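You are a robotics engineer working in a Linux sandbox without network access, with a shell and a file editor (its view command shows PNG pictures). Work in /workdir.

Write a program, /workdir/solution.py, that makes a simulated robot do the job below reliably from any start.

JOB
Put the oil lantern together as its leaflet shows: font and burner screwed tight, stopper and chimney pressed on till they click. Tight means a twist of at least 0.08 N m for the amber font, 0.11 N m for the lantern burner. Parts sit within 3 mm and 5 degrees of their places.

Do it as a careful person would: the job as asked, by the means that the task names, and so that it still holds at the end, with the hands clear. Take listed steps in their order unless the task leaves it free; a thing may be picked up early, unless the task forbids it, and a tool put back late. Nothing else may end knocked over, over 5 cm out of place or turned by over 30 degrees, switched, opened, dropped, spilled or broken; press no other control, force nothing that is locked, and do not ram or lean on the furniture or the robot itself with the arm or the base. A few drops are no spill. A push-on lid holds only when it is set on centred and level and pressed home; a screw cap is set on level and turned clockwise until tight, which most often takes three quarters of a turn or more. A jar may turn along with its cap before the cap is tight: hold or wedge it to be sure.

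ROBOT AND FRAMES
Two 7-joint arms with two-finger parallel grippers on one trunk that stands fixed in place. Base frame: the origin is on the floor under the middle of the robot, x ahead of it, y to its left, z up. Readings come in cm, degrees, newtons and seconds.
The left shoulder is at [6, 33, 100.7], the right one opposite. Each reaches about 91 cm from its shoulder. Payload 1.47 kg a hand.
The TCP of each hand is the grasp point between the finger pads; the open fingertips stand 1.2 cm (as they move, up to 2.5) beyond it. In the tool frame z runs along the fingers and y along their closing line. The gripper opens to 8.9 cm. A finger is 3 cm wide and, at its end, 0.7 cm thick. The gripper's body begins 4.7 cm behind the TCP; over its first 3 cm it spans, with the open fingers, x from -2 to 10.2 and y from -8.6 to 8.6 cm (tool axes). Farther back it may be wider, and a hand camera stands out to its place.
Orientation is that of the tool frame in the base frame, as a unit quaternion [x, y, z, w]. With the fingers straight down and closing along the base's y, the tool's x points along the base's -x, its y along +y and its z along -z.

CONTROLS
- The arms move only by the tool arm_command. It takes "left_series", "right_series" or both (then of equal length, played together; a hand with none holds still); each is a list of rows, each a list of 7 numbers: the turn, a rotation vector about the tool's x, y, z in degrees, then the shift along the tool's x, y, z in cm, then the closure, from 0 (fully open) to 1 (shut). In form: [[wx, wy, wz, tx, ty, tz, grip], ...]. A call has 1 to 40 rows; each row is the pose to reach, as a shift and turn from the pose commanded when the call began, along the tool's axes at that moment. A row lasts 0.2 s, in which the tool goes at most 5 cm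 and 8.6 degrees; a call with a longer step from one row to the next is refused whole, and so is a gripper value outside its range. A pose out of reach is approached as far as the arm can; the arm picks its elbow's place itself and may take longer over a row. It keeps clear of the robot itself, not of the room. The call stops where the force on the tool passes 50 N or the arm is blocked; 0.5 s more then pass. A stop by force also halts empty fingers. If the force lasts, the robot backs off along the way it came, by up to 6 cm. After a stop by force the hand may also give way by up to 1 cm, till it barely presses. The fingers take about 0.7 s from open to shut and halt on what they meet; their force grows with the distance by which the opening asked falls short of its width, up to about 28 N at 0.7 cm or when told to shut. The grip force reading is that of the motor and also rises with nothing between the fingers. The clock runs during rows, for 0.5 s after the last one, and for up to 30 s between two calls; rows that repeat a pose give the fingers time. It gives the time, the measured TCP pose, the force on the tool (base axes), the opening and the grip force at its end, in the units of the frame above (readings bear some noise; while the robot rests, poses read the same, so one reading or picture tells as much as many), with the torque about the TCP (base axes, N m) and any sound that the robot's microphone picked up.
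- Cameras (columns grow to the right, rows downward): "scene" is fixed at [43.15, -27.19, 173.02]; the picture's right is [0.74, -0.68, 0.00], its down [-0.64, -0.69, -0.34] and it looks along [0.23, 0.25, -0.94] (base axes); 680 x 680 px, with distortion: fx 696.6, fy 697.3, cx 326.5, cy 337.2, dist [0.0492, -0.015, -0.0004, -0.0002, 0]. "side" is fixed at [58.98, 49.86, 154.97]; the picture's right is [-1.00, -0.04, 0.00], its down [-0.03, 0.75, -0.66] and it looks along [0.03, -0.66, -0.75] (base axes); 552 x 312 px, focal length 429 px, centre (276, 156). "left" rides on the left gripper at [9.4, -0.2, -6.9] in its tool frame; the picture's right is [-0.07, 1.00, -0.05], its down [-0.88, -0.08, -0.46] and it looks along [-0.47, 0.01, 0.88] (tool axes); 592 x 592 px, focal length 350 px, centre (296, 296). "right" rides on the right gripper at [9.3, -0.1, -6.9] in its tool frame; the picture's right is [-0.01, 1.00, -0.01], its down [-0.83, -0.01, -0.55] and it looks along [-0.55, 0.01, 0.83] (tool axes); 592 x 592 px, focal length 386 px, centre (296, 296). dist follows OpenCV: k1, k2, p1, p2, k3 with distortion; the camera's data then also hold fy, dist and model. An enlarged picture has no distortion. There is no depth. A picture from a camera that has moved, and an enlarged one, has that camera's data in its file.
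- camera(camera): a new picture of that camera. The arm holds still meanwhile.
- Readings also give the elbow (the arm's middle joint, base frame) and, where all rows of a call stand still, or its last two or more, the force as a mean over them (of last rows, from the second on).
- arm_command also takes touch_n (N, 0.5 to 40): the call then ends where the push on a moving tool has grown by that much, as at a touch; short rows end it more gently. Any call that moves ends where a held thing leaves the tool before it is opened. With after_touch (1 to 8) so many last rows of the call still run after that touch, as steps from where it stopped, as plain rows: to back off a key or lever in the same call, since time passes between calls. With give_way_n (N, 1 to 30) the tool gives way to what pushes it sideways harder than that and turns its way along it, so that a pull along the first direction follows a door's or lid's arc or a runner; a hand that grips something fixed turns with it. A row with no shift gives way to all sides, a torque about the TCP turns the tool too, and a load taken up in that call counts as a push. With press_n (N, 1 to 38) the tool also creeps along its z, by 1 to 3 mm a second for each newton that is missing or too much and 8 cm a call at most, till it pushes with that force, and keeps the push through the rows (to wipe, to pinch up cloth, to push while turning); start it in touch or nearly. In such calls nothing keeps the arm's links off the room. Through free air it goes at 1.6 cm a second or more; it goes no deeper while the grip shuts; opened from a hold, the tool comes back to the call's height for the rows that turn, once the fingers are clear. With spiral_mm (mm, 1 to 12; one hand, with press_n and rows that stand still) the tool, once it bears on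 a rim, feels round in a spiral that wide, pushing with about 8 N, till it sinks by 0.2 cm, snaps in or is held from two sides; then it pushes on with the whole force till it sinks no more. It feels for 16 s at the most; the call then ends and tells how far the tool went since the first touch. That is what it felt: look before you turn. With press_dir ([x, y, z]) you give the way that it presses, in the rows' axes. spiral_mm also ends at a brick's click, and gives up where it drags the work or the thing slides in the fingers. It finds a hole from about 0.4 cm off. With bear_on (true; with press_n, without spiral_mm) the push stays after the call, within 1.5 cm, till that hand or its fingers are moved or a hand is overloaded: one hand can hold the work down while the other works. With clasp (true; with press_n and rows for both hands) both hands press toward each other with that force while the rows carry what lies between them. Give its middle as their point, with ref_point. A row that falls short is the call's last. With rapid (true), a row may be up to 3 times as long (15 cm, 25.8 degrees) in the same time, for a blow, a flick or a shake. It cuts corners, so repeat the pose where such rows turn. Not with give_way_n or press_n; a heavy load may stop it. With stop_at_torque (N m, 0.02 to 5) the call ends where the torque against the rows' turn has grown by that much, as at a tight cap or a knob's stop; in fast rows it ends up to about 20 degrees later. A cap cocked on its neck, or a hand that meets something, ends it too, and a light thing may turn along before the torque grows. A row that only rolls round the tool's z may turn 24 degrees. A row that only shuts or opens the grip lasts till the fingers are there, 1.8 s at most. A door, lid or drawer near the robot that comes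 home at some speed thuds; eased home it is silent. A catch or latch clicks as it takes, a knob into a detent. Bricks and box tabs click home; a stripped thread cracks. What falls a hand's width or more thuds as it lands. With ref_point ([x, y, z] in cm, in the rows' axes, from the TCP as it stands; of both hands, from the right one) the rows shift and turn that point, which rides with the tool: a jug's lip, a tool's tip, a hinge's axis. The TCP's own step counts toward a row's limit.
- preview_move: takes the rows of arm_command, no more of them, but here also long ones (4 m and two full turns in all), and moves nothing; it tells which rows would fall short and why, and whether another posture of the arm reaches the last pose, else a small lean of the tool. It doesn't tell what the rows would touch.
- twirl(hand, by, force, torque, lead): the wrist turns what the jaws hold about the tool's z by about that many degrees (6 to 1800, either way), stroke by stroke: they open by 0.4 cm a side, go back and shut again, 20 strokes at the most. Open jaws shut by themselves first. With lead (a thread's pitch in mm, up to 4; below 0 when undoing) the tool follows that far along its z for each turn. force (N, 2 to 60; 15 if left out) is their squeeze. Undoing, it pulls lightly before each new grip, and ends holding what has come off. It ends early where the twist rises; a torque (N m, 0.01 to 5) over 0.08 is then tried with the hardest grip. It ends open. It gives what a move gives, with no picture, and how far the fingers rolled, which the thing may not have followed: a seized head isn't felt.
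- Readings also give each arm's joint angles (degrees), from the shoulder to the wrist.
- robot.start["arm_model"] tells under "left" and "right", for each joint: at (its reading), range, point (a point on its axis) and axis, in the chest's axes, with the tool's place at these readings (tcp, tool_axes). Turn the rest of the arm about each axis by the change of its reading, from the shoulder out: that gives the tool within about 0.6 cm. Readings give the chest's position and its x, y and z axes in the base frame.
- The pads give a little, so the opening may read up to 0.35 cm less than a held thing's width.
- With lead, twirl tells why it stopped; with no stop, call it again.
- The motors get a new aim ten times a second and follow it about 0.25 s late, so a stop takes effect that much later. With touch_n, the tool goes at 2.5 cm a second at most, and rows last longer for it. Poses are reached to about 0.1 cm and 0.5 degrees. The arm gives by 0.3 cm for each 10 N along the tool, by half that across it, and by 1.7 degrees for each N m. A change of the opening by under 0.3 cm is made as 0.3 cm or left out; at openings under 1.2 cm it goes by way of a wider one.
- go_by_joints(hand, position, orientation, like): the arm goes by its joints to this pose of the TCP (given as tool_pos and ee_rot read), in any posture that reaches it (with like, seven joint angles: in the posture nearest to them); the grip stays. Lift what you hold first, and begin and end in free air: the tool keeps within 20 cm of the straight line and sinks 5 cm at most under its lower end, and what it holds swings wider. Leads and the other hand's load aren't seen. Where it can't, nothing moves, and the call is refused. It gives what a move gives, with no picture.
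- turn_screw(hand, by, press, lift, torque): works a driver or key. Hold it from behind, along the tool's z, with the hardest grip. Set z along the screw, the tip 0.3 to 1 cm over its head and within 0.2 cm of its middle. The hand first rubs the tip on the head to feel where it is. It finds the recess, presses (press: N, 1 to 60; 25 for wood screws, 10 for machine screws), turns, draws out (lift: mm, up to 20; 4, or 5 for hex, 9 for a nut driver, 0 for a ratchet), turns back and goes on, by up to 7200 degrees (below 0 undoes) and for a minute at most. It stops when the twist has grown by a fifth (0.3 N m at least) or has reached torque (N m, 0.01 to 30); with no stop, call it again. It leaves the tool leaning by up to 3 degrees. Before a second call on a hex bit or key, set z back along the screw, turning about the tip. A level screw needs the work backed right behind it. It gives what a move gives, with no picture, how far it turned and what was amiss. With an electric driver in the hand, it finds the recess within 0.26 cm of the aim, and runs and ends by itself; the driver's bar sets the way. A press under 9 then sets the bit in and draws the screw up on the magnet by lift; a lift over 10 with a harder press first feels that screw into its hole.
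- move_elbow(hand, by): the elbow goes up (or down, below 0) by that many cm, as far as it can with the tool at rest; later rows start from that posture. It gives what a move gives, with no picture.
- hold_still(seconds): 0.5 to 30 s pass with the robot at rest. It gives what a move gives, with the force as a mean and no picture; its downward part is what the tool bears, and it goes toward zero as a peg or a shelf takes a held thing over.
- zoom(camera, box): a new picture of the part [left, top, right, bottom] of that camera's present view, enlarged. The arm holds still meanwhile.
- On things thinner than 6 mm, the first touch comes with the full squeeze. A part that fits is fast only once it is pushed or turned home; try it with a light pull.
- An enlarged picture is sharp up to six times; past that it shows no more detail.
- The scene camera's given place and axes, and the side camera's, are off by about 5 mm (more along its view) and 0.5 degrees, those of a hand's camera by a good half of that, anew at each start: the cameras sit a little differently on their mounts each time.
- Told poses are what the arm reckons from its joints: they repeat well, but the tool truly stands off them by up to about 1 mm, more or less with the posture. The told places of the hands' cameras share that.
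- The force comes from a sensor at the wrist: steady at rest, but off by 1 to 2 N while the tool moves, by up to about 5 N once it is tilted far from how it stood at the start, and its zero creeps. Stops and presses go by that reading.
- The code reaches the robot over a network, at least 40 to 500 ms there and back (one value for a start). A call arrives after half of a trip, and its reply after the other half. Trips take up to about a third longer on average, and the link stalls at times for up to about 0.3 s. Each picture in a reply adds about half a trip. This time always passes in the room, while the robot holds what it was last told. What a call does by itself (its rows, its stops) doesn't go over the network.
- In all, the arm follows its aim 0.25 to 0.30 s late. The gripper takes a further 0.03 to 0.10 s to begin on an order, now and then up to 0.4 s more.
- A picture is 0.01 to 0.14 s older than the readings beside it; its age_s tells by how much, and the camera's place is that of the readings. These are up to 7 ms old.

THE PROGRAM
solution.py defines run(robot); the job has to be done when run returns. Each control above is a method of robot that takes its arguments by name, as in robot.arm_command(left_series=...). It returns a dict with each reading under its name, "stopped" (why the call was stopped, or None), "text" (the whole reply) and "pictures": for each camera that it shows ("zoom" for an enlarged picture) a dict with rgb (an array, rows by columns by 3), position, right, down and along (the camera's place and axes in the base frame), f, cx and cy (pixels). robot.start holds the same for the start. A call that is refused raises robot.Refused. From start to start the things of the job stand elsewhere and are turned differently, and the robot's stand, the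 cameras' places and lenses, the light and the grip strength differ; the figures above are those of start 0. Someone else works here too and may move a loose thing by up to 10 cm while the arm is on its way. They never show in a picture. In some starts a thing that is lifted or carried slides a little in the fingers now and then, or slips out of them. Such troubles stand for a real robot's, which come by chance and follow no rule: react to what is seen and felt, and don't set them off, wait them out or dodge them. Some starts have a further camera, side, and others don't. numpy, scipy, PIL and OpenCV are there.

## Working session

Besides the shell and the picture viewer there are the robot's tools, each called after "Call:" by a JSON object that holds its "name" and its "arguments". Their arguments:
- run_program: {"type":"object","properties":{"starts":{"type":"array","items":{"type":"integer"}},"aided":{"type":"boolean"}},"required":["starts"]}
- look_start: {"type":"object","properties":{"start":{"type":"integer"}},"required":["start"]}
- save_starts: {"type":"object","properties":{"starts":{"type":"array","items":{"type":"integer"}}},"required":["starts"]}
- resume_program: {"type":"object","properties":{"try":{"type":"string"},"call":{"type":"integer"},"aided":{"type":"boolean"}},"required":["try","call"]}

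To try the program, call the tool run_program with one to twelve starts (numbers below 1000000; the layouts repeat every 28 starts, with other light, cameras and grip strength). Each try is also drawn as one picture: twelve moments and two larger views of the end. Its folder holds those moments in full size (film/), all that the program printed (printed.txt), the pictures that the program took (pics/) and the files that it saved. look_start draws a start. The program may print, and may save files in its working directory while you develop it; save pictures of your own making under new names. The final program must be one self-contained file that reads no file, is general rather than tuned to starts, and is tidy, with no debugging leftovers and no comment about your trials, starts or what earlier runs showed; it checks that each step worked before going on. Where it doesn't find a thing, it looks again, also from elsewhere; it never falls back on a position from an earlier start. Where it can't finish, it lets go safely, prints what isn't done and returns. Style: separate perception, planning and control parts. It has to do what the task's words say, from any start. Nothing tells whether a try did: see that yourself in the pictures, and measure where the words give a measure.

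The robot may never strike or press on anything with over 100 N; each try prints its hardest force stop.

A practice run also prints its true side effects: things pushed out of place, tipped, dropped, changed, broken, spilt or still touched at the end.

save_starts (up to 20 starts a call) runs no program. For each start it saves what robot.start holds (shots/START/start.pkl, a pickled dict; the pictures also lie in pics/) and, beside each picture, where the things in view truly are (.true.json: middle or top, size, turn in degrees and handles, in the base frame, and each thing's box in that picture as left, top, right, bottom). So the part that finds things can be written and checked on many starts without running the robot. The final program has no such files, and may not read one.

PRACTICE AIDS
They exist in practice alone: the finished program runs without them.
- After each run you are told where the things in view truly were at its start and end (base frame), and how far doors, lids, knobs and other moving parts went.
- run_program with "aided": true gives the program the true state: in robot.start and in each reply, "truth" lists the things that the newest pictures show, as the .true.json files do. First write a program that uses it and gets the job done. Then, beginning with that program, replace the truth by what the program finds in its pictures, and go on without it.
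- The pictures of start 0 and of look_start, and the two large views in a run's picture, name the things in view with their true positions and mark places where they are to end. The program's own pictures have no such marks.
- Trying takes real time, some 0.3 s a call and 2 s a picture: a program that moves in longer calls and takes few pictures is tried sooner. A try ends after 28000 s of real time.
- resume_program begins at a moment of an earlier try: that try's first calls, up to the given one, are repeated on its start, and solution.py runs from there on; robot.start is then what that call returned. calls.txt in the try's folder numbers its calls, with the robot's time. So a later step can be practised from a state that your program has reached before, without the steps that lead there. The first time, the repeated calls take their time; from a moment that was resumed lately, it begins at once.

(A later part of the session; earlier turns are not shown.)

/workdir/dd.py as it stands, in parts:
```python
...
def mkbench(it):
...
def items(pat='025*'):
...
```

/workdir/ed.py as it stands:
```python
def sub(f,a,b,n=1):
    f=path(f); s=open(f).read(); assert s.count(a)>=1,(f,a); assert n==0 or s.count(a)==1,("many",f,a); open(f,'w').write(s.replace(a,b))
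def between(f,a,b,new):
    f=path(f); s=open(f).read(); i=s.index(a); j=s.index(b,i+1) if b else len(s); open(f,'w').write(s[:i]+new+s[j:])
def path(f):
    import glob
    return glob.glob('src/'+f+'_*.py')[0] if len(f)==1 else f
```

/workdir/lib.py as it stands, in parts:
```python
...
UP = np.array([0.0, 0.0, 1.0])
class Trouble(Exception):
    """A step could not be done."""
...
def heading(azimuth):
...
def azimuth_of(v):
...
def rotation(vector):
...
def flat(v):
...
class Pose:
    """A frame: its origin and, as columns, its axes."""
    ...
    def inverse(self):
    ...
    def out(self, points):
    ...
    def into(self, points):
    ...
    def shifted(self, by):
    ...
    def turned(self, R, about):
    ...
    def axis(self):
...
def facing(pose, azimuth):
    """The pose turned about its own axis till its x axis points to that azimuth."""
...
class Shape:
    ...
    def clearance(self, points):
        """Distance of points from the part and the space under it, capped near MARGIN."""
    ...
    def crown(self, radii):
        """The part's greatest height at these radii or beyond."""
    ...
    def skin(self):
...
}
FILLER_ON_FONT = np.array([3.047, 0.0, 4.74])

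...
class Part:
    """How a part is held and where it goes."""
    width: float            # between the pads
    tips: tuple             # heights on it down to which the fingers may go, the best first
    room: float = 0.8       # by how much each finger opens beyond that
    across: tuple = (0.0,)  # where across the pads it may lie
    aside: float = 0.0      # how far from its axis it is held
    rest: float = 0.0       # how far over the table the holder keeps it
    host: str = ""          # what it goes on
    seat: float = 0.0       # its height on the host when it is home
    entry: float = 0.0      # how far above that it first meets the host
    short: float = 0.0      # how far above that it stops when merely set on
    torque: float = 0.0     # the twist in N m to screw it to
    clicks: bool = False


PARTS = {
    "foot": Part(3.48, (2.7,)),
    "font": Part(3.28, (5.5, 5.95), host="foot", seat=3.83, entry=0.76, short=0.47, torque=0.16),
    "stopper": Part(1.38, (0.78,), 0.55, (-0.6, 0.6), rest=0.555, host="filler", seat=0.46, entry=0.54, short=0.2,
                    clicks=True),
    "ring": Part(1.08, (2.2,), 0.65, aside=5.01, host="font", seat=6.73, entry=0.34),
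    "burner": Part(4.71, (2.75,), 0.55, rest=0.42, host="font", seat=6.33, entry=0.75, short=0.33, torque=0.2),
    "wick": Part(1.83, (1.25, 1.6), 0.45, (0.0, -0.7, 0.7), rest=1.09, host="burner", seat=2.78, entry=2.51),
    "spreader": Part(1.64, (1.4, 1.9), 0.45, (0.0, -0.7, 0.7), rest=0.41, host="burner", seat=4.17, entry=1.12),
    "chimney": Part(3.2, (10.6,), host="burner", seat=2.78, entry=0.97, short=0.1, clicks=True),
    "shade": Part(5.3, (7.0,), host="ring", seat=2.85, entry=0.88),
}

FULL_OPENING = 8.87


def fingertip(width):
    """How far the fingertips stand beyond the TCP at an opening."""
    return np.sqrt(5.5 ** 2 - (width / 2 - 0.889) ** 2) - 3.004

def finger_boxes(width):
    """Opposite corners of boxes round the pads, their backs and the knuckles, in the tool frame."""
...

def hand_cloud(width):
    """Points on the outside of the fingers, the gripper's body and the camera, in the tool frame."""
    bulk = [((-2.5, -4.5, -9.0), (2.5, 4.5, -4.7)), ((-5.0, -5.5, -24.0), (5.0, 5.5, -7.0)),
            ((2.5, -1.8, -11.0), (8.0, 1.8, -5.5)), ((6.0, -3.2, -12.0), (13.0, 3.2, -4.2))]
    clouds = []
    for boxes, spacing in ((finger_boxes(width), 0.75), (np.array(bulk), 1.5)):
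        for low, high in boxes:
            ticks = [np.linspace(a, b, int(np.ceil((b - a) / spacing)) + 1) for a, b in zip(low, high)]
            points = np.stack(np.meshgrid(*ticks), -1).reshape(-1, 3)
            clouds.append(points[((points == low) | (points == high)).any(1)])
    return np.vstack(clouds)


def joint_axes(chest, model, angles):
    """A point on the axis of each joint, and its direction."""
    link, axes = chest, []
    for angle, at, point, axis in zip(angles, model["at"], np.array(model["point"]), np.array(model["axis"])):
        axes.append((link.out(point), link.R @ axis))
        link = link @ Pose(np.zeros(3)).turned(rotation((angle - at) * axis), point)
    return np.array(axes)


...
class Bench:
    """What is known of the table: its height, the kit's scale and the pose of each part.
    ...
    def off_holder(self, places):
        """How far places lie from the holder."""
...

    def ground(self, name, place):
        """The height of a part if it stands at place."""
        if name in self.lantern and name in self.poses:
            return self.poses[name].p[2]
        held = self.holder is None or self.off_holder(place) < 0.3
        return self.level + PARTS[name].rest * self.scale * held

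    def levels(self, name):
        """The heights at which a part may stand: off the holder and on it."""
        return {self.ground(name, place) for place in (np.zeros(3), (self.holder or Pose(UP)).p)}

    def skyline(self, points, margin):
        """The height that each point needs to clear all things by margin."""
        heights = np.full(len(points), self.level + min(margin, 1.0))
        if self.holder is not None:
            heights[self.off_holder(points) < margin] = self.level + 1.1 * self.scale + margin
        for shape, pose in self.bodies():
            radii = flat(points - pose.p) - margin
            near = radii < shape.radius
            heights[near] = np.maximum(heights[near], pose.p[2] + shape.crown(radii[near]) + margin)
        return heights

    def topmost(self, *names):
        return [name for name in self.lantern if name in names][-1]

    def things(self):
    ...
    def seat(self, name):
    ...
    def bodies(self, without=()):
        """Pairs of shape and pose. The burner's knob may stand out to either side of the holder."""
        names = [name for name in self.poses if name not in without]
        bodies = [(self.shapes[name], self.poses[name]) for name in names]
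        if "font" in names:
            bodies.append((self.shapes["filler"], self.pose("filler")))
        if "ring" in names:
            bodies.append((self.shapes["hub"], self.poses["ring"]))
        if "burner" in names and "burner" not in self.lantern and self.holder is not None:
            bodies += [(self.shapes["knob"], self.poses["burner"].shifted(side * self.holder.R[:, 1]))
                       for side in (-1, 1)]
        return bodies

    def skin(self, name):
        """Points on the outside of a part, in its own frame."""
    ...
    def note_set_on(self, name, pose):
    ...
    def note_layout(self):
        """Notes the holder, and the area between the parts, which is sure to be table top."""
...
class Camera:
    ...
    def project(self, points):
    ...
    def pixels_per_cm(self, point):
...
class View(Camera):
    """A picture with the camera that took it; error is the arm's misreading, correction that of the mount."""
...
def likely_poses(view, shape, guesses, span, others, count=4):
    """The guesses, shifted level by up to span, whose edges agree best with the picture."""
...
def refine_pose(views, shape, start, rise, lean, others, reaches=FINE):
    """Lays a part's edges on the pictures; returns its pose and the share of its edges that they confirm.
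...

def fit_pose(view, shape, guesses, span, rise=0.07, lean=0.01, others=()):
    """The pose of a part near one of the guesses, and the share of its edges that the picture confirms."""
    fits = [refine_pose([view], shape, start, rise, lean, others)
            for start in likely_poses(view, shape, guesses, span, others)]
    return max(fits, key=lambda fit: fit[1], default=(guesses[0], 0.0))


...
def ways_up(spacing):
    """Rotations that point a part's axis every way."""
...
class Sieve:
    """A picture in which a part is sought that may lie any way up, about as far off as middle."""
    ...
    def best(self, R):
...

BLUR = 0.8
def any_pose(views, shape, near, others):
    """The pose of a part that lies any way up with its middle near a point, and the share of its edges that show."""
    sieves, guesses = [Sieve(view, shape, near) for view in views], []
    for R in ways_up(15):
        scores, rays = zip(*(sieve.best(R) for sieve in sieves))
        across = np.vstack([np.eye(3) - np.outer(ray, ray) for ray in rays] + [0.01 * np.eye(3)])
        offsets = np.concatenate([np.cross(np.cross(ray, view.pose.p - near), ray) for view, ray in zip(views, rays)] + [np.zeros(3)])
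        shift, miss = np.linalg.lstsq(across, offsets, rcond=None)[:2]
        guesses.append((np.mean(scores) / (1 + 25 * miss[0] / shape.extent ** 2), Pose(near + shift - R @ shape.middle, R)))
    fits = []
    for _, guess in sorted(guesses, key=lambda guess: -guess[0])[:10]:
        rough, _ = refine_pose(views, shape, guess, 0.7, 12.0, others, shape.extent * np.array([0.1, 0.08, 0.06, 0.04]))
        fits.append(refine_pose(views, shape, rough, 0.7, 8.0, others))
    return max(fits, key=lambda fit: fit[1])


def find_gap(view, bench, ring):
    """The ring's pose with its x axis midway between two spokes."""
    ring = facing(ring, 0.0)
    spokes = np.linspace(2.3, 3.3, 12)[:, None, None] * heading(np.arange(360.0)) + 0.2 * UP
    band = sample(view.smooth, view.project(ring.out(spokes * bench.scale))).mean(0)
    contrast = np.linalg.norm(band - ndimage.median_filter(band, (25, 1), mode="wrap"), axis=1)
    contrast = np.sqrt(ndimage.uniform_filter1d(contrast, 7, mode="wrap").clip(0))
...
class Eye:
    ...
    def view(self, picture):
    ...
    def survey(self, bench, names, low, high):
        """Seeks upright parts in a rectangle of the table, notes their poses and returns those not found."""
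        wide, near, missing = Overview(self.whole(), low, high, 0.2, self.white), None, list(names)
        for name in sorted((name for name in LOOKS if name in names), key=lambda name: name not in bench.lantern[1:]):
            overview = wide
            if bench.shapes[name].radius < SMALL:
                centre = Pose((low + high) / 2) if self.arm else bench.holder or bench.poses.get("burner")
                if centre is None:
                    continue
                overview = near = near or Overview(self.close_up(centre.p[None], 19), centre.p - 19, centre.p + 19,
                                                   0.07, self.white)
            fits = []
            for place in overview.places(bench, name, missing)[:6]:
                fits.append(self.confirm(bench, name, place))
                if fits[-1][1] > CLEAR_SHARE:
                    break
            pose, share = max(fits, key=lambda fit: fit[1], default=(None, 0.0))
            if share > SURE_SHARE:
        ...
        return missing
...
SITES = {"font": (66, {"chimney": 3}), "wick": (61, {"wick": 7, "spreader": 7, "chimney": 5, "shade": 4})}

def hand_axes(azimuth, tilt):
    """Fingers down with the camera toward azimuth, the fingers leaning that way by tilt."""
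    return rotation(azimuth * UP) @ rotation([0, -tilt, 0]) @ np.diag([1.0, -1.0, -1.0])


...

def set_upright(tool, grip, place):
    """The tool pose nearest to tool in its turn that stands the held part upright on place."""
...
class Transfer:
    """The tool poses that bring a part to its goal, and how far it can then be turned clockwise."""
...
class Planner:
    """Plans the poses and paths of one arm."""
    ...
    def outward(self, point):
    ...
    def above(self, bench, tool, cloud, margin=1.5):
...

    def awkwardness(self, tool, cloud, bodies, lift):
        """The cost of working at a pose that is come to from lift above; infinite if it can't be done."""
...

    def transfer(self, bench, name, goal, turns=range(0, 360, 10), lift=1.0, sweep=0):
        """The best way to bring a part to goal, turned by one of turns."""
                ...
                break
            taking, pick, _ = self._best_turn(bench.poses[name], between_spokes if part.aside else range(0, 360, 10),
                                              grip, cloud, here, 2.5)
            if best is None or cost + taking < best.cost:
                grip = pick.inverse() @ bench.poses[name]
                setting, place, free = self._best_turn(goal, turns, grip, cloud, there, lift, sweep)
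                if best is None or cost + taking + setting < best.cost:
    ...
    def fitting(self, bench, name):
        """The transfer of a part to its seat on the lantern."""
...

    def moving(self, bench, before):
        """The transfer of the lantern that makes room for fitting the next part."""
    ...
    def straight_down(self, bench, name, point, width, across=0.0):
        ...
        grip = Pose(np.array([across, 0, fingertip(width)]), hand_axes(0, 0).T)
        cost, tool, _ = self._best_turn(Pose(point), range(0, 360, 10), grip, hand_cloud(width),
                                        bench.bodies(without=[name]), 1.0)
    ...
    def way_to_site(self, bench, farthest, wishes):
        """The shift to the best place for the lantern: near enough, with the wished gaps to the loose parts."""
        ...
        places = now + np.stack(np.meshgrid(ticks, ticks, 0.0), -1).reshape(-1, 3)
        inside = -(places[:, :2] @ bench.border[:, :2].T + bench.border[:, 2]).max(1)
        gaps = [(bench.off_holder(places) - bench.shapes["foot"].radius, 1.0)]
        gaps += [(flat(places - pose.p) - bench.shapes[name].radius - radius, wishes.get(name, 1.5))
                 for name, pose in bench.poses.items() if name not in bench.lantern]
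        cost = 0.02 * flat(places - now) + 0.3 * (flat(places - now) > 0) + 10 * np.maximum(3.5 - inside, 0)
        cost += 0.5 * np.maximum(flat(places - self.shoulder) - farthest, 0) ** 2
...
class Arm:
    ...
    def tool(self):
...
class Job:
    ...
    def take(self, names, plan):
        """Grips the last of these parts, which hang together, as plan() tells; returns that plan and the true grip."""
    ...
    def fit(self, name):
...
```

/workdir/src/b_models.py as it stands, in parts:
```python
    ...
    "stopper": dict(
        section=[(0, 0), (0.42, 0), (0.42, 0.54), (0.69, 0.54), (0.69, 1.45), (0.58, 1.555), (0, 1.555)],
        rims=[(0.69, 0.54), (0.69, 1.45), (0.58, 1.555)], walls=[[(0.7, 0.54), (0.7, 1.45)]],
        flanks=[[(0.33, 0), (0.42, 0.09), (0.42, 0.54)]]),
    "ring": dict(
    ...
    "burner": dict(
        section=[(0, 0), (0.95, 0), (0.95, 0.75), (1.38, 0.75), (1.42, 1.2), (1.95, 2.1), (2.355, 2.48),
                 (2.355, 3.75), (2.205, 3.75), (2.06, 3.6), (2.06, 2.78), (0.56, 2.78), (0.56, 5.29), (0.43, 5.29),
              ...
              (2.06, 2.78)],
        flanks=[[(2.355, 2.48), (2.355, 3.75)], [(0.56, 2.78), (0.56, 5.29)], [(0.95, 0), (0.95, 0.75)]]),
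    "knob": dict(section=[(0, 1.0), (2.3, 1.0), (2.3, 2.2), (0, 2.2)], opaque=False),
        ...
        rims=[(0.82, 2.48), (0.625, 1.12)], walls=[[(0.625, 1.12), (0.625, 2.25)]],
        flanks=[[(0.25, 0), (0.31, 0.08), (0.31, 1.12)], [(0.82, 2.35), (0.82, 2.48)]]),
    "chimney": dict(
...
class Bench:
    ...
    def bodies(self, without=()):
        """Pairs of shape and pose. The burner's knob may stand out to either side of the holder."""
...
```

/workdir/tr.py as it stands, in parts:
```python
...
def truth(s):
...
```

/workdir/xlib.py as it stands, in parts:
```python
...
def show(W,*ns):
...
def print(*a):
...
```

View /workdir/v/a.png

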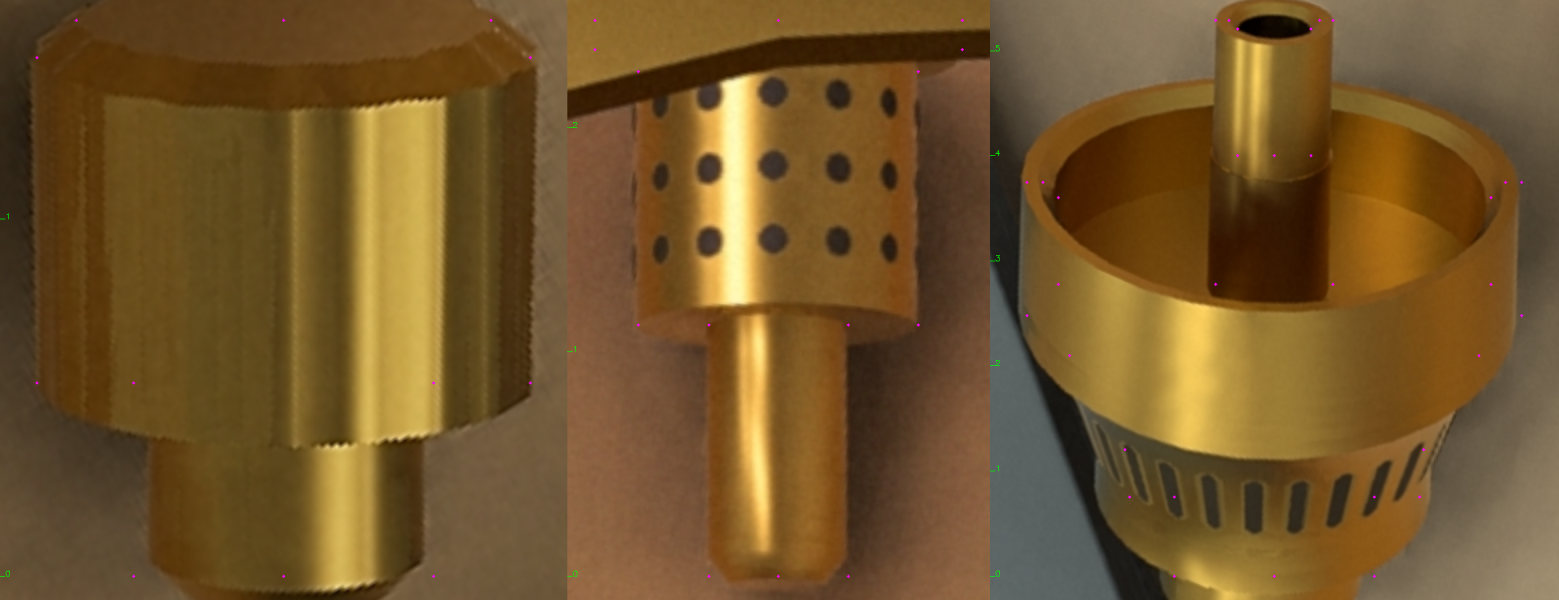

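```bash
cd /workdir && python3 - <<'E'
from ed import *
sub('b','section=[(0, 0), (0.42, 0), (0.42, 0.54), (0.69, 0.54), (0.69, 1.45), (0.58, 1.555), (0, 1.555)],','section=[(0, 0), (0.29, 0), (0.385, 0.1), (0.385, 0.54), (0.69, 0.54), (0.69, 1.45), (0.58, 1.555), (0, 1.555)],')
sub('b','flanks=[[(0.33, 0), (0.42, 0.09), (0.42, 0.54)]]','flanks=[[(0.385, 0.1), (0.385, 0.54)]]')
sub('b','(0.95, 0.75), (1.38, 0.75), (1.42, 1.2), (1.95, 2.1), (2.355, 2.48),','(0.95, 0.75), (1.6, 0.75), (1.6, 1.1), (2.1, 2.48), (2.355, 2.48),')
sub('b','[(0.95, 0), (0.95, 0.75)]]),','[(0.95, 0), (0.95, 0.75)],\n                [(1.6, 0.75), (1.6, 1.1), (2.1, 2.48)]]),')
sub('b','flanks=[[(0.25, 0), (0.31, 0.08), (0.31, 1.12)]','flanks=[[(0.22, 0), (0.31, 0.09), (0.31, 1.12)]')
between('d','BLUR = 0.8',None,'''
def any_pose(views, shape, near, others):
    """The pose of a part that lies any way up with its middle near a point, and the share of its edges that show."""
    def settled(guess):
        rough, _ = refine_pose(views, shape, guess, 0.7, 12.0, others, shape.extent * np.array([0.1, 0.08, 0.06, 0.04]))
        return refine_pose(views, shape, rough, 0.7, 8.0, others)
    sieves, guesses = [Sieve(view, shape, near) for view in views], []
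    for R in ways_up(15):
        scores, rays = zip(*(sieve.best(R) for sieve in sieves))
        middle, miss = crossing([view.pose.p for view in views], rays, near)
        guesses.append((Pose(middle - R @ shape.middle, R), np.mean(scores) / (1 + (5 * miss / shape.extent) ** 2)))
    pose, share = best_of(settled(guess) for guess, _ in sorted(guesses, key=lambda guess: -guess[1])[:8])
    nudged = [pose.turned(rotation(pose.R @ heading(azimuth) * 4), pose.out(shape.middle)) for azimuth in range(0, 360, 45)]
    return best_of([(pose, share), *(refine_pose(views, shape, start, 0.7, 3.0, others) for start in nudged)])


def crossing(eyes, rays, near):
    """Where rays from the eyes meet, or a single one passes near a point, and by how much they miss."""
    planes = [np.eye(3) - np.outer(ray, ray) for ray in rays] + [0.01 * np.eye(3)]
    point, miss = np.linalg.lstsq(np.vstack(planes), np.hstack([a @ b for a, b in zip(planes, [*eyes, near])]), None)[:2]
    return point, np.sqrt(miss[0])
''')
sub('d','BLUR','0.8')
sub('c','def fit_pose(','''def best_of(fits, default=None):
    return max(fits, key=lambda fit: fit[1], default=(default, 0.0))


def fit_pose(''')
between('c','    fits = [refine_pose([view], shape, start',None,'''    starts = likely_poses(view, shape, guesses, span, others)
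    return best_of([refine_pose([view], shape, start, rise, lean, others) for start in starts], guesses[0])
''')
sub('e','max(fits, key=lambda fit: fit[1], default=(None, 0.0))','best_of(fits)')
E
./build; export OMP_NUM_THREADS=1; (python3 any3.py zoom burner,chimney,stopper,spreader,wick,font > v/o2.txt &); sleep 5; python3 any3.py l,r burner,chimney,stopper,spreader; sleep 15; cat v/o2.txt
```

```text
10burner     65  65 0.68 0.5 | 12burner      0   0 0.88 0.4 | 14burner      0   0 0.87 0.3 | 3burner      65  63 0.31 0.1 |
5burner      65  64 0.69 0.3 | 6burner      66  65 0.64 0.4 | 7burner      65  64 0.70 0.4 | 9burner      65  64 0.59 0.4 |
12chimney    97  97 0.39 0.0 | 14chimney    99  98 0.35 0.0 | 16chimney     0   0 0.42 0.1 | 17chimney     0   0 0.49 0.1 |
25chimney    97  98 0.39 0.1 | 3chimney      0   0 0.44 0.1 | 5chimney     97  97 0.40 0.0 | 6chimney      0   0 0.42 0.1 |
7chimney      0   0 0.49 0.1 | 1spreader     0   0 0.80 0.1 | 10spreader    0   0 0.53 0.1 | 12spreader   81  11 0.40 3.5 |
14spreader    0   0 0.80 0.0 | 16spreader    0   0 0.81 0.1 | 17spreader    0   0 0.85 0.1 | 25spreader   81  80 0.63 0.0 |
3spreader     0   0 0.78 0.1 | 5spreader     0   0 0.75 0.1 | 6spreader     0   0 0.73 0.0 | 7spreader     0   0 0.80 0.1 |
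9spreader    81  80 0.67 0.0 | 10stopper    90  90 0.62 0.1 | 12stopper    90  13 0.37 2.2 | 14stopper    90  90 0.63 0.1 |
16stopper     0   2 0.60 0.1 | 17stopper    90  90 0.69 0.0 | 25stopper   180 179 0.83 0.1 | 3stopper     90  89 0.65 0.1 |
5stopper    180 179 0.80 0.1 | 6stopper     90  90 0.57 0.1 | 7stopper      0   0 0.84 0.1 | 9stopper     90 103 0.30 0.5 |
3.03086519241333
10burner     65  65 0.62 0.6 | 12burner      0   0 0.86 0.3 | 14burner      0   0 0.80 0.3 | 3burner      65  64 0.58 0.6 |
5burner      65  64 0.71 0.5 | 6burner      66  65 0.65 0.9 | 7burner      65  64 0.74 0.6 | 9burner      65  65 0.66 0.9 |
12chimney    97  97 0.60 0.6 | 14chimney    99  98 0.54 0.4 | 16chimney     0   0 0.52 0.8 | 17chimney     0   1 0.43 0.2 |
25chimney    97  97 0.65 0.5 | 3chimney      0   0 0.43 0.2 | 5chimney     97  96 0.54 0.5 | 6chimney      0   0 0.57 0.1 |
7chimney      0  14 0.68 2.8 | 1font        52  51 0.91 0.4 | 3font       138 138 0.94 1.3 | 1spreader     0  23 0.91 1.1 |
10spreader    0  19 0.90 0.6 | 12spreader   81  32 0.52 3.3 | 14spreader    0  14 0.96 0.7 | 16spreader    0   1 0.64 0.8 |
17spreader    0   0 0.75 0.1 | 25spreader   81  80 0.68 0.1 | 3spreader     0   5 0.95 0.2 | 5spreader     0  32 0.79 0.6 |
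6spreader     0   4 0.96 0.4 | 7spreader     0   1 0.85 0.2 | 9spreader    81  30 0.33 7.1 | 10stopper    90  89 0.52 0.4 |
12stopper    90  30 0.36 2.6 | 14stopper    90   7 0.38 5.1 | 16stopper     0   1 0.72 0.3 | 17stopper    90  90 0.43 0.5 |
25stopper   180 177 0.74 0.6 | 3stopper     90  29 0.47 5.4 | 5stopper    180 178 0.66 0.2 | 6stopper     90  93 0.53 0.8 |
7stopper      0   1 0.75 0.8 | 9stopper     90  42 0.87 5.1 | 1wick         0  12 0.99 1.2 | 12wick        0   0 0.97 0.1 |
14wick       67 113 0.90 0.1 | 16wick       90  90 0.94 0.3 | 17wick       90  90 0.88 0.1 | 25wick       90  89 0.83 0.2 |
3wick         0   9 0.99 0.7 | 5wick        90  87 0.80 0.1 | 6wick         0   4 0.99 0.5 | 7wick        90  80 0.64 0.3 |
9wick        90  90 0.79 0.5 | 1.5671069622039795
```

```bash
cd /workdir && python3 - <<'E'
from dd import *
IT={it['id']:it for it in items()}
for i in ('3burner','9stopper'):
    it=IT[i]; b=mkbench(it); sh=b.shapes[it['name']].fallen; c=np.array(it['truth']['centre'])
    for t in ('far','l','r'):
        p,s=any_pose([it['view'](t)],sh,c,b.bodies()); print(i,t,round(s,2),(p.out(sh.middle)-c).round(2),round(p.lean,1),round(azimuth_of(p.axis),1))
E
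python3 any4.py 4 400 3burner:l 3burner:r 9stopper:l 9stopper:r
```

```text
3burner far 0.31 [ 0.03 -0.01 -0.13] 62.5 37.8
3burner l 0.79 [ 0.15 -0.25  0.07] 64.7 44.3
3burner r 0.79 [ 0.17 -0.31  0.09] 64.8 44.3
9stopper far 0.64 [-2.44  7.44  1.74] 15.4 -81.0
9stopper l 0.45 [ 0.05  0.17 -0.45] 108.9 -40.1
9stopper r 0.45 [ 0.01 -0.12 -0.24] 98.2 49.1
```

View /workdir/v/a.png

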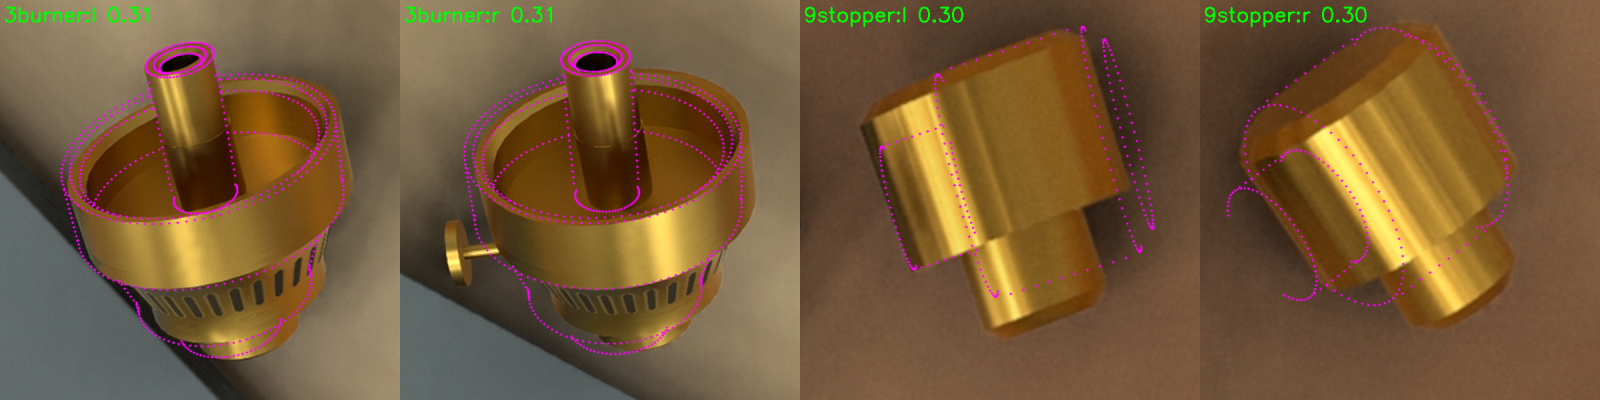

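```bash
cd /workdir && python3 - <<'E'
from ed import *
sub('d','    for R in ways_up(15):\n        scores','    for R in ways_up(10):\n        scores')
sub('d','-guess[1])[:8]','-guess[1])[:12]')
E
./build; cat > any5.py <<'E'
import os; os.environ['OMP_NUM_THREADS']='1'
from dd import *
import sys,time,multiprocessing as mp
cv2.setNumThreads(1)
tags=sys.argv[1].split(','); IT=[it for it in sorted(items(),key=lambda it:it['name']) if 20<it['truth']['tilt']<120 and it['id'] not in('12stopper','12spreader')]
def crop(v,c,r):
    uv=v.project(c); h=int(r*v.pixels_per_cm(c)); a=np.clip(uv.astype(int)-h,0,None); R=v.pose.R
    return View(dict(rgb=v.rgb[a[1]:a[1]+2*h,a[0]:a[0]+2*h].copy(),position=v.pose.p,right=R[:,0],down=R[:,1],along=R[:,2],f=v.f,cx=v.centre[0]+.5-a[0],cy=v.centre[1]+.5-a[1]),Pose(np.zeros(3)),v.hand)
def one(k):
    it=IT[k]; rng=np.random.default_rng(k); b=mkbench(it); sh=b.shapes[it['name']].fallen; c=np.array(it['truth']['centre']); o=it['id']
    for _ in range(int(sys.argv[2])):
        V=[crop(it['view'](t),c,sh.extent*1.3+(.3 if len(tags)==1 else 1)) for t in tags]
        p,s=any_pose(V,sh,c+rng.uniform(-1,1,3),b.bodies()); T=it['truth']['tilt']
        o+=' %.2f%s'%(s,'' if min(abs(p.lean-T),abs(180-p.lean-T))<5 and np.linalg.norm(p.out(sh.middle)-c)<1.2 else '!')
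    return o
t=time.time()
with mp.Pool(2) as P: print(' | '.join(P.map(one,range(len(IT)),1)),time.time()-t)
E
python3 any5.py l,r 3; python3 any5.py zoom 1
```

```text
10burner 0.67 0.67 0.67 | 3burner 0.76 0.76 0.75 | 5burner 0.70 0.70 0.70 | 6burner 0.64 0.64 0.64 | 7burner 0.70 0.70 0.70 | 9burner 0.59 0.59 0.59 | 12chimney 0.39 0.36 0.34 | 14chimney 0.39 0.39 0.39 | 25chimney 0.38 0.38 0.38 | 5chimney 0.34 0.38 0.33 | 1font 0.68 0.68 0.68 | 25spreader 0.63 0.63 0.63 | 9spreader 0.68 0.68 0.68 | 10stopper 0.62 0.62 0.62 | 14stopper 0.63 0.63 0.63 | 17stopper 0.70 0.69 0.69 | 3stopper 0.65 0.64 0.65 | 6stopper 0.58 0.58 0.58 | 9stopper 0.63 0.62 0.63 | 14wick 0.84 0.84 0.84 | 16wick 0.85 0.85 0.84 | 17wick 0.86 0.86 0.85 | 25wick 0.89 0.89 0.89 | 5wick 0.67 0.66 0.66 | 7wick 0.82 0.82 0.82 | 9wick 0.72 0.75 0.70 208.94670009613037
10burner 0.63 | 3burner 0.58 | 5burner 0.70 | 6burner 0.65 | 7burner 0.74 | 9burner 0.67 | 12chimney 0.60 | 14chimney 0.54 | 25chimney 0.61 | 5chimney 0.52 | 1font 0.91 | 25spreader 0.70 | 9spreader 0.60 | 10stopper 0.53 | 14stopper 0.44! | 17stopper 0.49 | 3stopper 0.56 | 6stopper 0.50 | 9stopper 0.40 | 14wick 0.93 | 16wick 0.94 | 17wick 0.89 | 25wick 0.83 | 5wick 0.81 | 7wick 0.75 | 9wick 0.80 32.03588938713074
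```

```bash
cd /workdir
cat tr.py; python3 - <<'E'
from ed import *
# models
sub('b','''    clicks: bool = False
''','''    clicks: bool = False
    waist: float = 0.0      # the height on it at which it is held when it has fallen over
    lying: float = 90.0     # how it leans when it lies on its side
    steady: float = 0.0     # the lean from which it safely rocks upright
''')
between('b','PARTS = {','FULL_OPENING','''PARTS = {
    "foot": Part(3.48, (2.7,), waist=3.5),
    "font": Part(3.28, (5.5, 5.95), host="foot", seat=3.83, entry=0.76, short=0.47, torque=0.16,
                 waist=6.3, lying=52, steady=10),
    "stopper": Part(1.38, (0.78,), 0.55, (-0.6, 0.6), rest=0.555, host="filler", seat=0.46, entry=0.54, short=0.2,
                    clicks=True, waist=1.2, steady=10),
    "ring": Part(1.08, (2.2,), 0.65, aside=5.01, host="font", seat=6.73, entry=0.34),
    "burner": Part(4.71, (2.75,), 0.55, rest=0.42, host="font", seat=6.33, entry=0.75, short=0.33, torque=0.2,
                   waist=3.25, lying=65, steady=8),
    "wick": Part(1.83, (1.25, 1.6), 0.45, (0.0, -0.7, 0.7), rest=HOLDER_TOP, host="burner", seat=2.78, entry=2.51,
                 waist=1.7, steady=25),
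    "spreader": Part(1.64, (1.4, 1.9), 0.45, (0.0, -0.7, 0.7), rest=0.41, host="burner", seat=4.17, entry=1.12,
                     waist=2.4, lying=81),
    "chimney": Part(3.2, (10.6,), host="burner", seat=2.78, entry=0.97, short=0.1, clicks=True,
                    waist=10.0, lying=97, steady=4),
    "shade": Part(5.3, (7.0,), host="ring", seat=2.85, entry=0.88, waist=7.7),
}

''')
sub('b','FILLER_ON_FONT = ','HOLDER_TOP = 1.09\nFILLER_ON_FONT = ')
between('b','def hand_cloud(','def joint_axes','''def hand_cloud(width):
    """Points on the outside of the fingers, the gripper's body, the camera and the wrist, in the tool frame."""
    bulk = [((-2.5, -4.5, -9.0), (2.5, 4.5, -4.7)), ((-2.5, -5.5, -16.0), (2.5, 5.5, -7.0)),
            ((2.5, -1.8, -11.0), (8.0, 1.8, -5.5)), ((6.0, -3.2, -12.0), (13.0, 3.2, -4.2))]
    hoops = [(4.6, z) for z in np.arange(-7.5, -21, -1.5)] + [(7.6, -20.0), (11.0, -21.3), (12.3, -24.7)]
    clouds = [radius * heading(np.arange(0, 360, 90 / radius)) + z * UP for radius, z in hoops]
    for boxes, spacing in ((finger_boxes(width), 0.75), (np.array(bulk), 1.5)):
        for low, high in boxes:
            ticks = [np.linspace(a, b, int(np.ceil((b - a) / spacing)) + 1) for a, b in zip(low, high)]
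            points = np.stack(np.meshgrid(*ticks), -1).reshape(-1, 3)
            clouds.append(points[((points == low) | (points == high)).any(1)])
    return np.vstack(clouds)


''')
between('b','    def ground(self','    def levels(','''    def floor(self, places, margin=0.3):
        """The height of the table or the holder under places."""
        return self.level + HOLDER_TOP * self.scale * (self.off_holder(places) < margin)

    def inside(self, places):
        """How far places lie within the area that is sure to be table top."""
        return -(places[..., :2] @ self.border[:, :2].T + self.border[:, 2]).max(-1)

    def ground(self, name, place):
        """The height of a part if it stands at place."""
        if name in self.lantern and name in self.poses:
            return self.poses[name].p[2]
        held = self.holder is None or self.off_holder(place) < 0.3
        return self.level + PARTS[name].rest * self.scale * held

''')
between('b','    def skyline(','    def topmost','''    def skyline(self, points, margin):
        """The height that each point needs to clear all things by margin."""
        heights = np.full(len(points), self.level + min(margin, 1.0))
        if self.holder is not None:
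            heights[self.off_holder(points) < margin] = self.level + HOLDER_TOP * self.scale + margin
        for shape, pose in self.bodies():
            middle = pose.out(shape.middle)
            radii = flat(points - middle) - margin
            near = radii < (shape.radius if pose.lean < 5 else shape.extent)
            tops = pose.p[2] + shape.crown(radii[near]) if pose.lean < 5 else pose.out(shape.skin())[:, 2].max()
            heights[near] = np.maximum(heights[near], tops + margin)
        return heights

''')
sub('b','''            bodies += [(self.shapes["knob"], self.poses["burner"].shifted(side * self.holder.R[:, 1]))
                       for side in (-1, 1)]''','''            burner = self.poses["burner"]
            aside = (burner if burner.lean > FALLEN else self.holder).R[:, 1]
            bodies += [(self.shapes["knob"], burner.shifted(side * aside)) for side in (-1, 1)]''')
sub('b',"The burner's knob may stand out to either side of the holder.","The burner's knob may stand out to either side.")
sub('b','FULL_OPENING = 8.87','FALLEN = 25.0\nFULL_OPENING = 8.87')
# planning
sub('f','def set_upright(','''def odd_grips(name, scale):
    """Ways to hold a part that has fallen over, out to the corners of the pads."""
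    part = PARTS[name]
    for cost, x, depth in ((0, 0.0, 0.6), (8, -0.8, 0.5), (8, 0.8, 0.5), (20, -1.0, 0.25), (20, 1.0, 0.25)):
        contact = [x, 0, fingertip(part.width * scale) - depth]
        for tilt in range(-180, 180, 5):
            axes = hand_axes(0, tilt)
            yield cost, Pose(part.waist * scale * UP - axes @ contact, axes).inverse()


def resting(shape, lean):
    """A part's pose when it touches the level of the origin with that lean, its middle right above."""
    R = rotation([0, lean, 0])
    return Pose(np.array([-R[0] @ shape.middle, 0, -(shape.skin() @ R[2]).min()]), R)


def set_upright(''')
between('f','    def awkwardness(','    def transfer(','''    def awkwardness(self, bench, tool, cloud, bodies, lift):
        """The cost of working at a pose that is come to from lift above; infinite if it can't be done."""
        ahead, aside, up = tool.axis @ rotation(self.outward(tool.p) * UP)
        tilt, bank = np.degrees([np.arctan2(ahead, -up), np.arcsin(min(abs(aside), 1))])
        if not -30 < tilt < 66 or bank > 36:
            return np.inf
        slack, roll = min(self.slack(tool), self.slack(tool.shifted(lift * UP))), abs(self.roll(tool))
        if slack < 0.4 or roll > self.MOST_ROLL:
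            return np.inf
        points = tool.out(cloud)
        if (points[:, 2] < bench.floor(points) + np.maximum(0.06, -0.04 * cloud[:, 2])).any():
            return np.inf
        gap = min((shape.clearance(pose.into(points)).min() for shape, pose in bodies), default=1.0)
        if gap < 0.1:
            return np.inf
        return 0.06 * roll + 0.3 * max(0.0, bank - 12) + 5 * max(0.0, 2.0 - slack) + 100 * max(0.0, 0.4 - gap)

    def _best_turn(self, bench, pose, turns, grip, cloud, bodies, lift, sweep=0):
        """Cost, tool pose and free clockwise sweep for the best of the turns, which are 10 degrees apart."""
        tools = [pose @ Pose(np.zeros(3), rotation(turn * UP)) @ grip.inverse() for turn in turns]
        costs = np.array([self.awkwardness(bench, tool, cloud, bodies, lift) for tool in tools])
        options = [(np.take(costs, range(k - steps, k + 1), mode="wrap").max() + 0.25 * (sweep - 10 * steps),
                    tool, 10 * steps) for k, tool in enumerate(tools) for steps in range(sweep // 10 + 1)]
        return min(options, key=lambda option: option[0])

''')
sub('f','''self._best_turn(bench.poses[name], between_spokes if part.aside else range(0, 360, 10),
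                                              grip, cloud, here, 2.5)''','''self._best_turn(bench, bench.poses[name], between_spokes if part.aside else ALL_ROUND,
                                              grip, cloud, here, 2.5)''')
sub('f','self._best_turn(goal,','self._best_turn(bench, goal,')
sub('f','self._best_turn(Pose(point), range(0, 360, 10),','self._best_turn(bench, Pose(point), ALL_ROUND,')
sub('f','range(0, 360, 10)','ALL_ROUND',0)
sub('f','\n\n\ndef hand_axes','\nALL_ROUND = range(0, 360, 10)\n\n\ndef hand_axes')
sub('f','''        inside = -(places[:, :2] @ bench.border[:, :2].T + bench.border[:, 2]).max(1)
''','')
sub('f','3.5 - inside','3.5 - bench.inside(places)')
sub('f','    def moving(self','''    def free_spots(self, bench, name):
        """Places on the table that have room for a part, the best first."""
        shape, ticks = bench.shapes[name], np.arange(-50.0, 51)
        now = np.r_[bench.poses[name].out(shape.middle)[:2], bench.level]
        places = now + np.stack(np.meshgrid(ticks, ticks, 0.0), -1).reshape(-1, 3)
        gaps = [flat(places - pose.p) - other.radius for other, pose in bench.bodies(without=[name])]
        room = np.min([*gaps, bench.off_holder(places), bench.inside(places) + 1], axis=0) - shape.radius
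        merit = np.minimum(room, 4) - 0.05 * flat(places - now) - 0.3 * np.maximum(flat(places - self.shoulder) - 64, 0)
        merit[room < 0.8] = -np.inf
        while np.isfinite(merit.max()):
            spot = places[merit.argmax()]
            merit[flat(places - spot) < 3] = -np.inf
            yield spot

    def righting(self, bench, name):
        """The transfer that stands a fallen part up or, failing that, lays it where that can be done."""
        part, shape, lying = PARTS[name], bench.shapes[name], bench.poses[name]
        cloud, there = hand_cloud(part.width * bench.scale + 2 * part.room), bench.bodies(without=[name])
        level = [0, 180] if lying.lean < 180 - FALLEN else ALL_ROUND
        picks = [(cost, grip, *self._best_turn(bench, lying, level, grip, cloud, bench.bodies(), 2.5))
                 for cost, grip in odd_grips(name, bench.scale)]
        picks = [(cost + taking, grip, pick) for cost, grip, taking, pick, _ in picks if np.isfinite(taking)]

        def transfers(spot, lean, turns, penalty=0.0):
            for cost, grip, pick in picks:
                setting, place, _ = self._best_turn(bench, Pose(spot), turns, grip @ resting(shape, lean).inverse(),
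                                                    cloud, there, 2.5)
                if np.isfinite(setting):
                    yield Transfer(cost + setting + penalty, place @ grip, pick, place, 0)

        def standing(spot):
            return [one for k in (-1, -0.5, 0, 0.5, 1) for one in transfers(spot, k * part.steady, range(0, 360, 20), 12 * abs(k))]

        def laying(spot):
            found = []
            for azimuth in self.outward(spot) + np.array([0, -15, 15, -30, 30]):
                tilt = min(62, part.lying - 10)
                low = Pose(spot + 2 * UP, hand_axes(azimuth, tilt)) @ Pose(-(2.5 + part.waist - shape.height / 2) * UP)
                penalty = self.awkwardness(bench, low, cloud, there, 2.5)
                if np.isfinite(penalty):
                    found += [*transfers(spot, -part.lying, [azimuth], penalty), *transfers(spot, part.lying, [azimuth + 180], penalty)]
            return found
        spots = list(self.free_spots(bench, name))
        for way, spot in [*((standing, spot) for spot in spots[:NS]), *((laying, spot) for spot in spots)]:
            found = way(spot)
            if found:
                return min(found, key=lambda transfer: transfer.cost)
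        raise Trouble(f"there is no way to stand the {name} up {len(picks)}")

    def moving(self''')
sub('f','ALL_ROUND = ','NS = 8\nALL_ROUND = ')
E
./build; cat > pl.py <<'E'
import os; os.environ['OMP_NUM_THREADS']='1'
from lib import *
from tr import truth
import sys,time,multiprocessing as mp,collections
TN = dict(foot='lantern foot', font='amber font', stopper='filler stopper', ring='shade ring', burner='lantern burner', wick='round wick', spreader='flame spreader', chimney='glass chimney', shade='opal shade')
def mk(s,upto):
    T=truth(s); z=T['glass chimney']['foot_top_z']; b=Bench((z[1]-z[0])/12.97,Pose(z[0]*UP))
    for n in PARTS: b.poses[n]=Pose(np.r_[T[TN[n]]['centre'][:2],z[0]+PARTS[n].rest*b.scale])
    b.note_layout(); b.poses['burner']=Pose(np.r_[b.holder.out([-1.95*b.scale,0,0])[:2],b.poses['burner'].p[2]])
    P=Planner(np.array([6,33 if s%28==2 else -33,100.7]))
    for n in list(PARTS)[1:]:
        if n in SITES:
            d=P.way_to_site(b,*SITES[n]); b.poses.update({k:b.poses[k].shifted(d) for k in b.lantern})
        if n=='stopper': b.poses['font']=facing(b.poses['font'],P.outward(b.poses['font'].p))
        if n==upto: return b,P
        b.note_set_on(n,Pose(b.seat(n)))
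def ang(P,t):
    a,s,u=t.axis@rotation(P.outward(t.p)*UP); return '%d/%d/%d'%(np.degrees(np.arctan2(a,-u)),np.degrees(np.arcsin(s)),P.roll(t))
def drop(s,n,lean):
    b,P=mk(s,n); rng=np.random.default_rng(s+len(n)); sh=b.shapes[n]
    while 1:
        c=b.poses[n].p+rng.uniform(0,1)*(b.poses['foot'].p-b.poses[n].p)+rng.normal(0,3,3); c[2]=b.floor(c)
        p=Pose(c,rotation(rng.uniform(0,360)*UP))@resting(sh,lean); S=p.out(sh.skin())
        if (S[:,2]>b.floor(S,.01)-.01).all() and min(o.clearance(q.into(S)).min() for o,q in b.bodies(without=[n]))>.1: b.poses[n]=p; return b,P
def one(a):
    s,n,lean=a; b,P=drop(s,n,lean); o=''; d=[]
    try:
        for k in range(4):
            if b.poses[n].lean<FALLEN: P.fitting(b,n); return o+'F',d
            t=P.righting(b,n); g=t.goal; d.append(ang(P,t.pick)+'>'+ang(P,t.place)+' L%d c%d'%(round(g.lean),t.cost))
            if g.lean<40: b.poses[n]=Pose(np.r_[g.p[:2],b.level]); o+='S'
            else: b.poses[n]=facing(g,azimuth_of(g.axis)); o+='L'
    except Trouble as e: return o+'x'+str(e)[-2:].strip(),d
    return o,d
if __name__=='__main__':
  for a in sys.argv[1:]:
    n,l=a.split(':')[:2]; t=time.time()
    with mp.Pool(2) as Q: R=Q.map(one,[(s,n,int(l)) for s in range(28)],1)
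    print(a,' '.join(r[0] for r in R),'%.0fs'%(time.time()-t))
    if a.endswith(':v'): print('   ',' | '.join(', '.join(r[1]) for r in R[:10]))
E
timeout 560 python3 pl.py burner:65:v stopper:90:v font:52:v wick:90:v
```

```text
import json,glob,pickle
def truth(s):
    d={}
    for f in glob.glob(f'shots/{s}/pics/*.true.json'):
        for t in json.load(open(f))['things']:
            d[t['name']]=t
    return d
burner:65:v SF SF SF x1 SF x2 SF x12 SF x0 SF SF LSF SF SF SF SF SF SF SF SF x0 x1 x0 LSF SF SF SF 10s
    4/0/8>65/-4/-4 L4 c27 | 51/-23/-28>-8/-5/35 L0 c7 | 8/-4/-28>65/-18/-19 L8 c42 |  | 0/0/-110>64/-1/-1 L0 c33 |  | 0/-24/90>39/-2/-3 L0 c19 |  | 59/-1/-2>-4/0/-5 L0 c3 | 
stopper:90:v LSF LLLL x18 LLLL x10 LSF x0 LLLL x1 LSF x21 x0 x0 x0 x0 SF LLLL LSF LLLL LSF LLLL LLLL LSF x0 x10 x0 SF LLLL 17s
    -3/-24/-98>21/-12/-30 L90 c38, 61/-27/-31>-6/-13/66 L10 c73 | 0/0/103>0/0/-30 L90 c60, 0/0/-30>0/0/-30 L90 c12, 0/0/-30>0/0/-30 L90 c12, 0/0/-30>0/0/-30 L90 c12 |  | 8/-12/124>-13/7/-30 L90 c57, 0/0/-29>0/0/-29 L90 c18, 0/0/-29>0/0/-29 L90 c18, 0/0/-29>0/0/-29 L90 c18 |  | 0/-9/-89>8/-4/-29 L90 c51, 56/-26/-30>13/-14/131 L10 c68 |  | 0/0/-3>0/0/-30 L90 c20, 0/0/-30>0/0/-30 L90 c22, 0/0/-30>0/0/-30 L90 c22, 0/0/-30>0/0/-30 L90 c22 |  | 19/4/14>19/0/0 L90 c20, 64/0/0>12/-15/127 L5 c39
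font:52:v SF SF x0 SF SF SF x0 x9 SF x0 SF x17 SF SF SF x0 x0 SF SF SF SF SF SF SF SF SF x0 x0 12s
    61/-8/-9>9/-1/-6 L0 c5 | 12/-4/-22>64/-5/-6 L0 c9 |  | 53/-22/-26>4/0/-8 L0 c5 | -22/23/-48>19/-1/-5 L0 c13 | 9/30/74>-19/0/0 L0 c10 |  |  | 19/-32/-62>-12/-8/34 L0 c11 | 
wick:90:v SF x3 x0 SF LSF x1 LSF x0 x0 x27 x0 SF LSF x1 LSF SF x0 LSF SF SF x0 x10 LSF x0 LSF SF LSF SF 10s
    64/-12/-13>-21/-12/30 L0 c10 |  |  | -1/-9/81>64/-26/-29 L13 c61 | -1/4/109>4/0/0 L90 c16, 64/0/0>-20/-14/36 L0 c10 |  | -4/-2/29>-4/1/-15 L90 c4, 59/-13/-15>19/-22/128 L0 c20 |  |  | 
```

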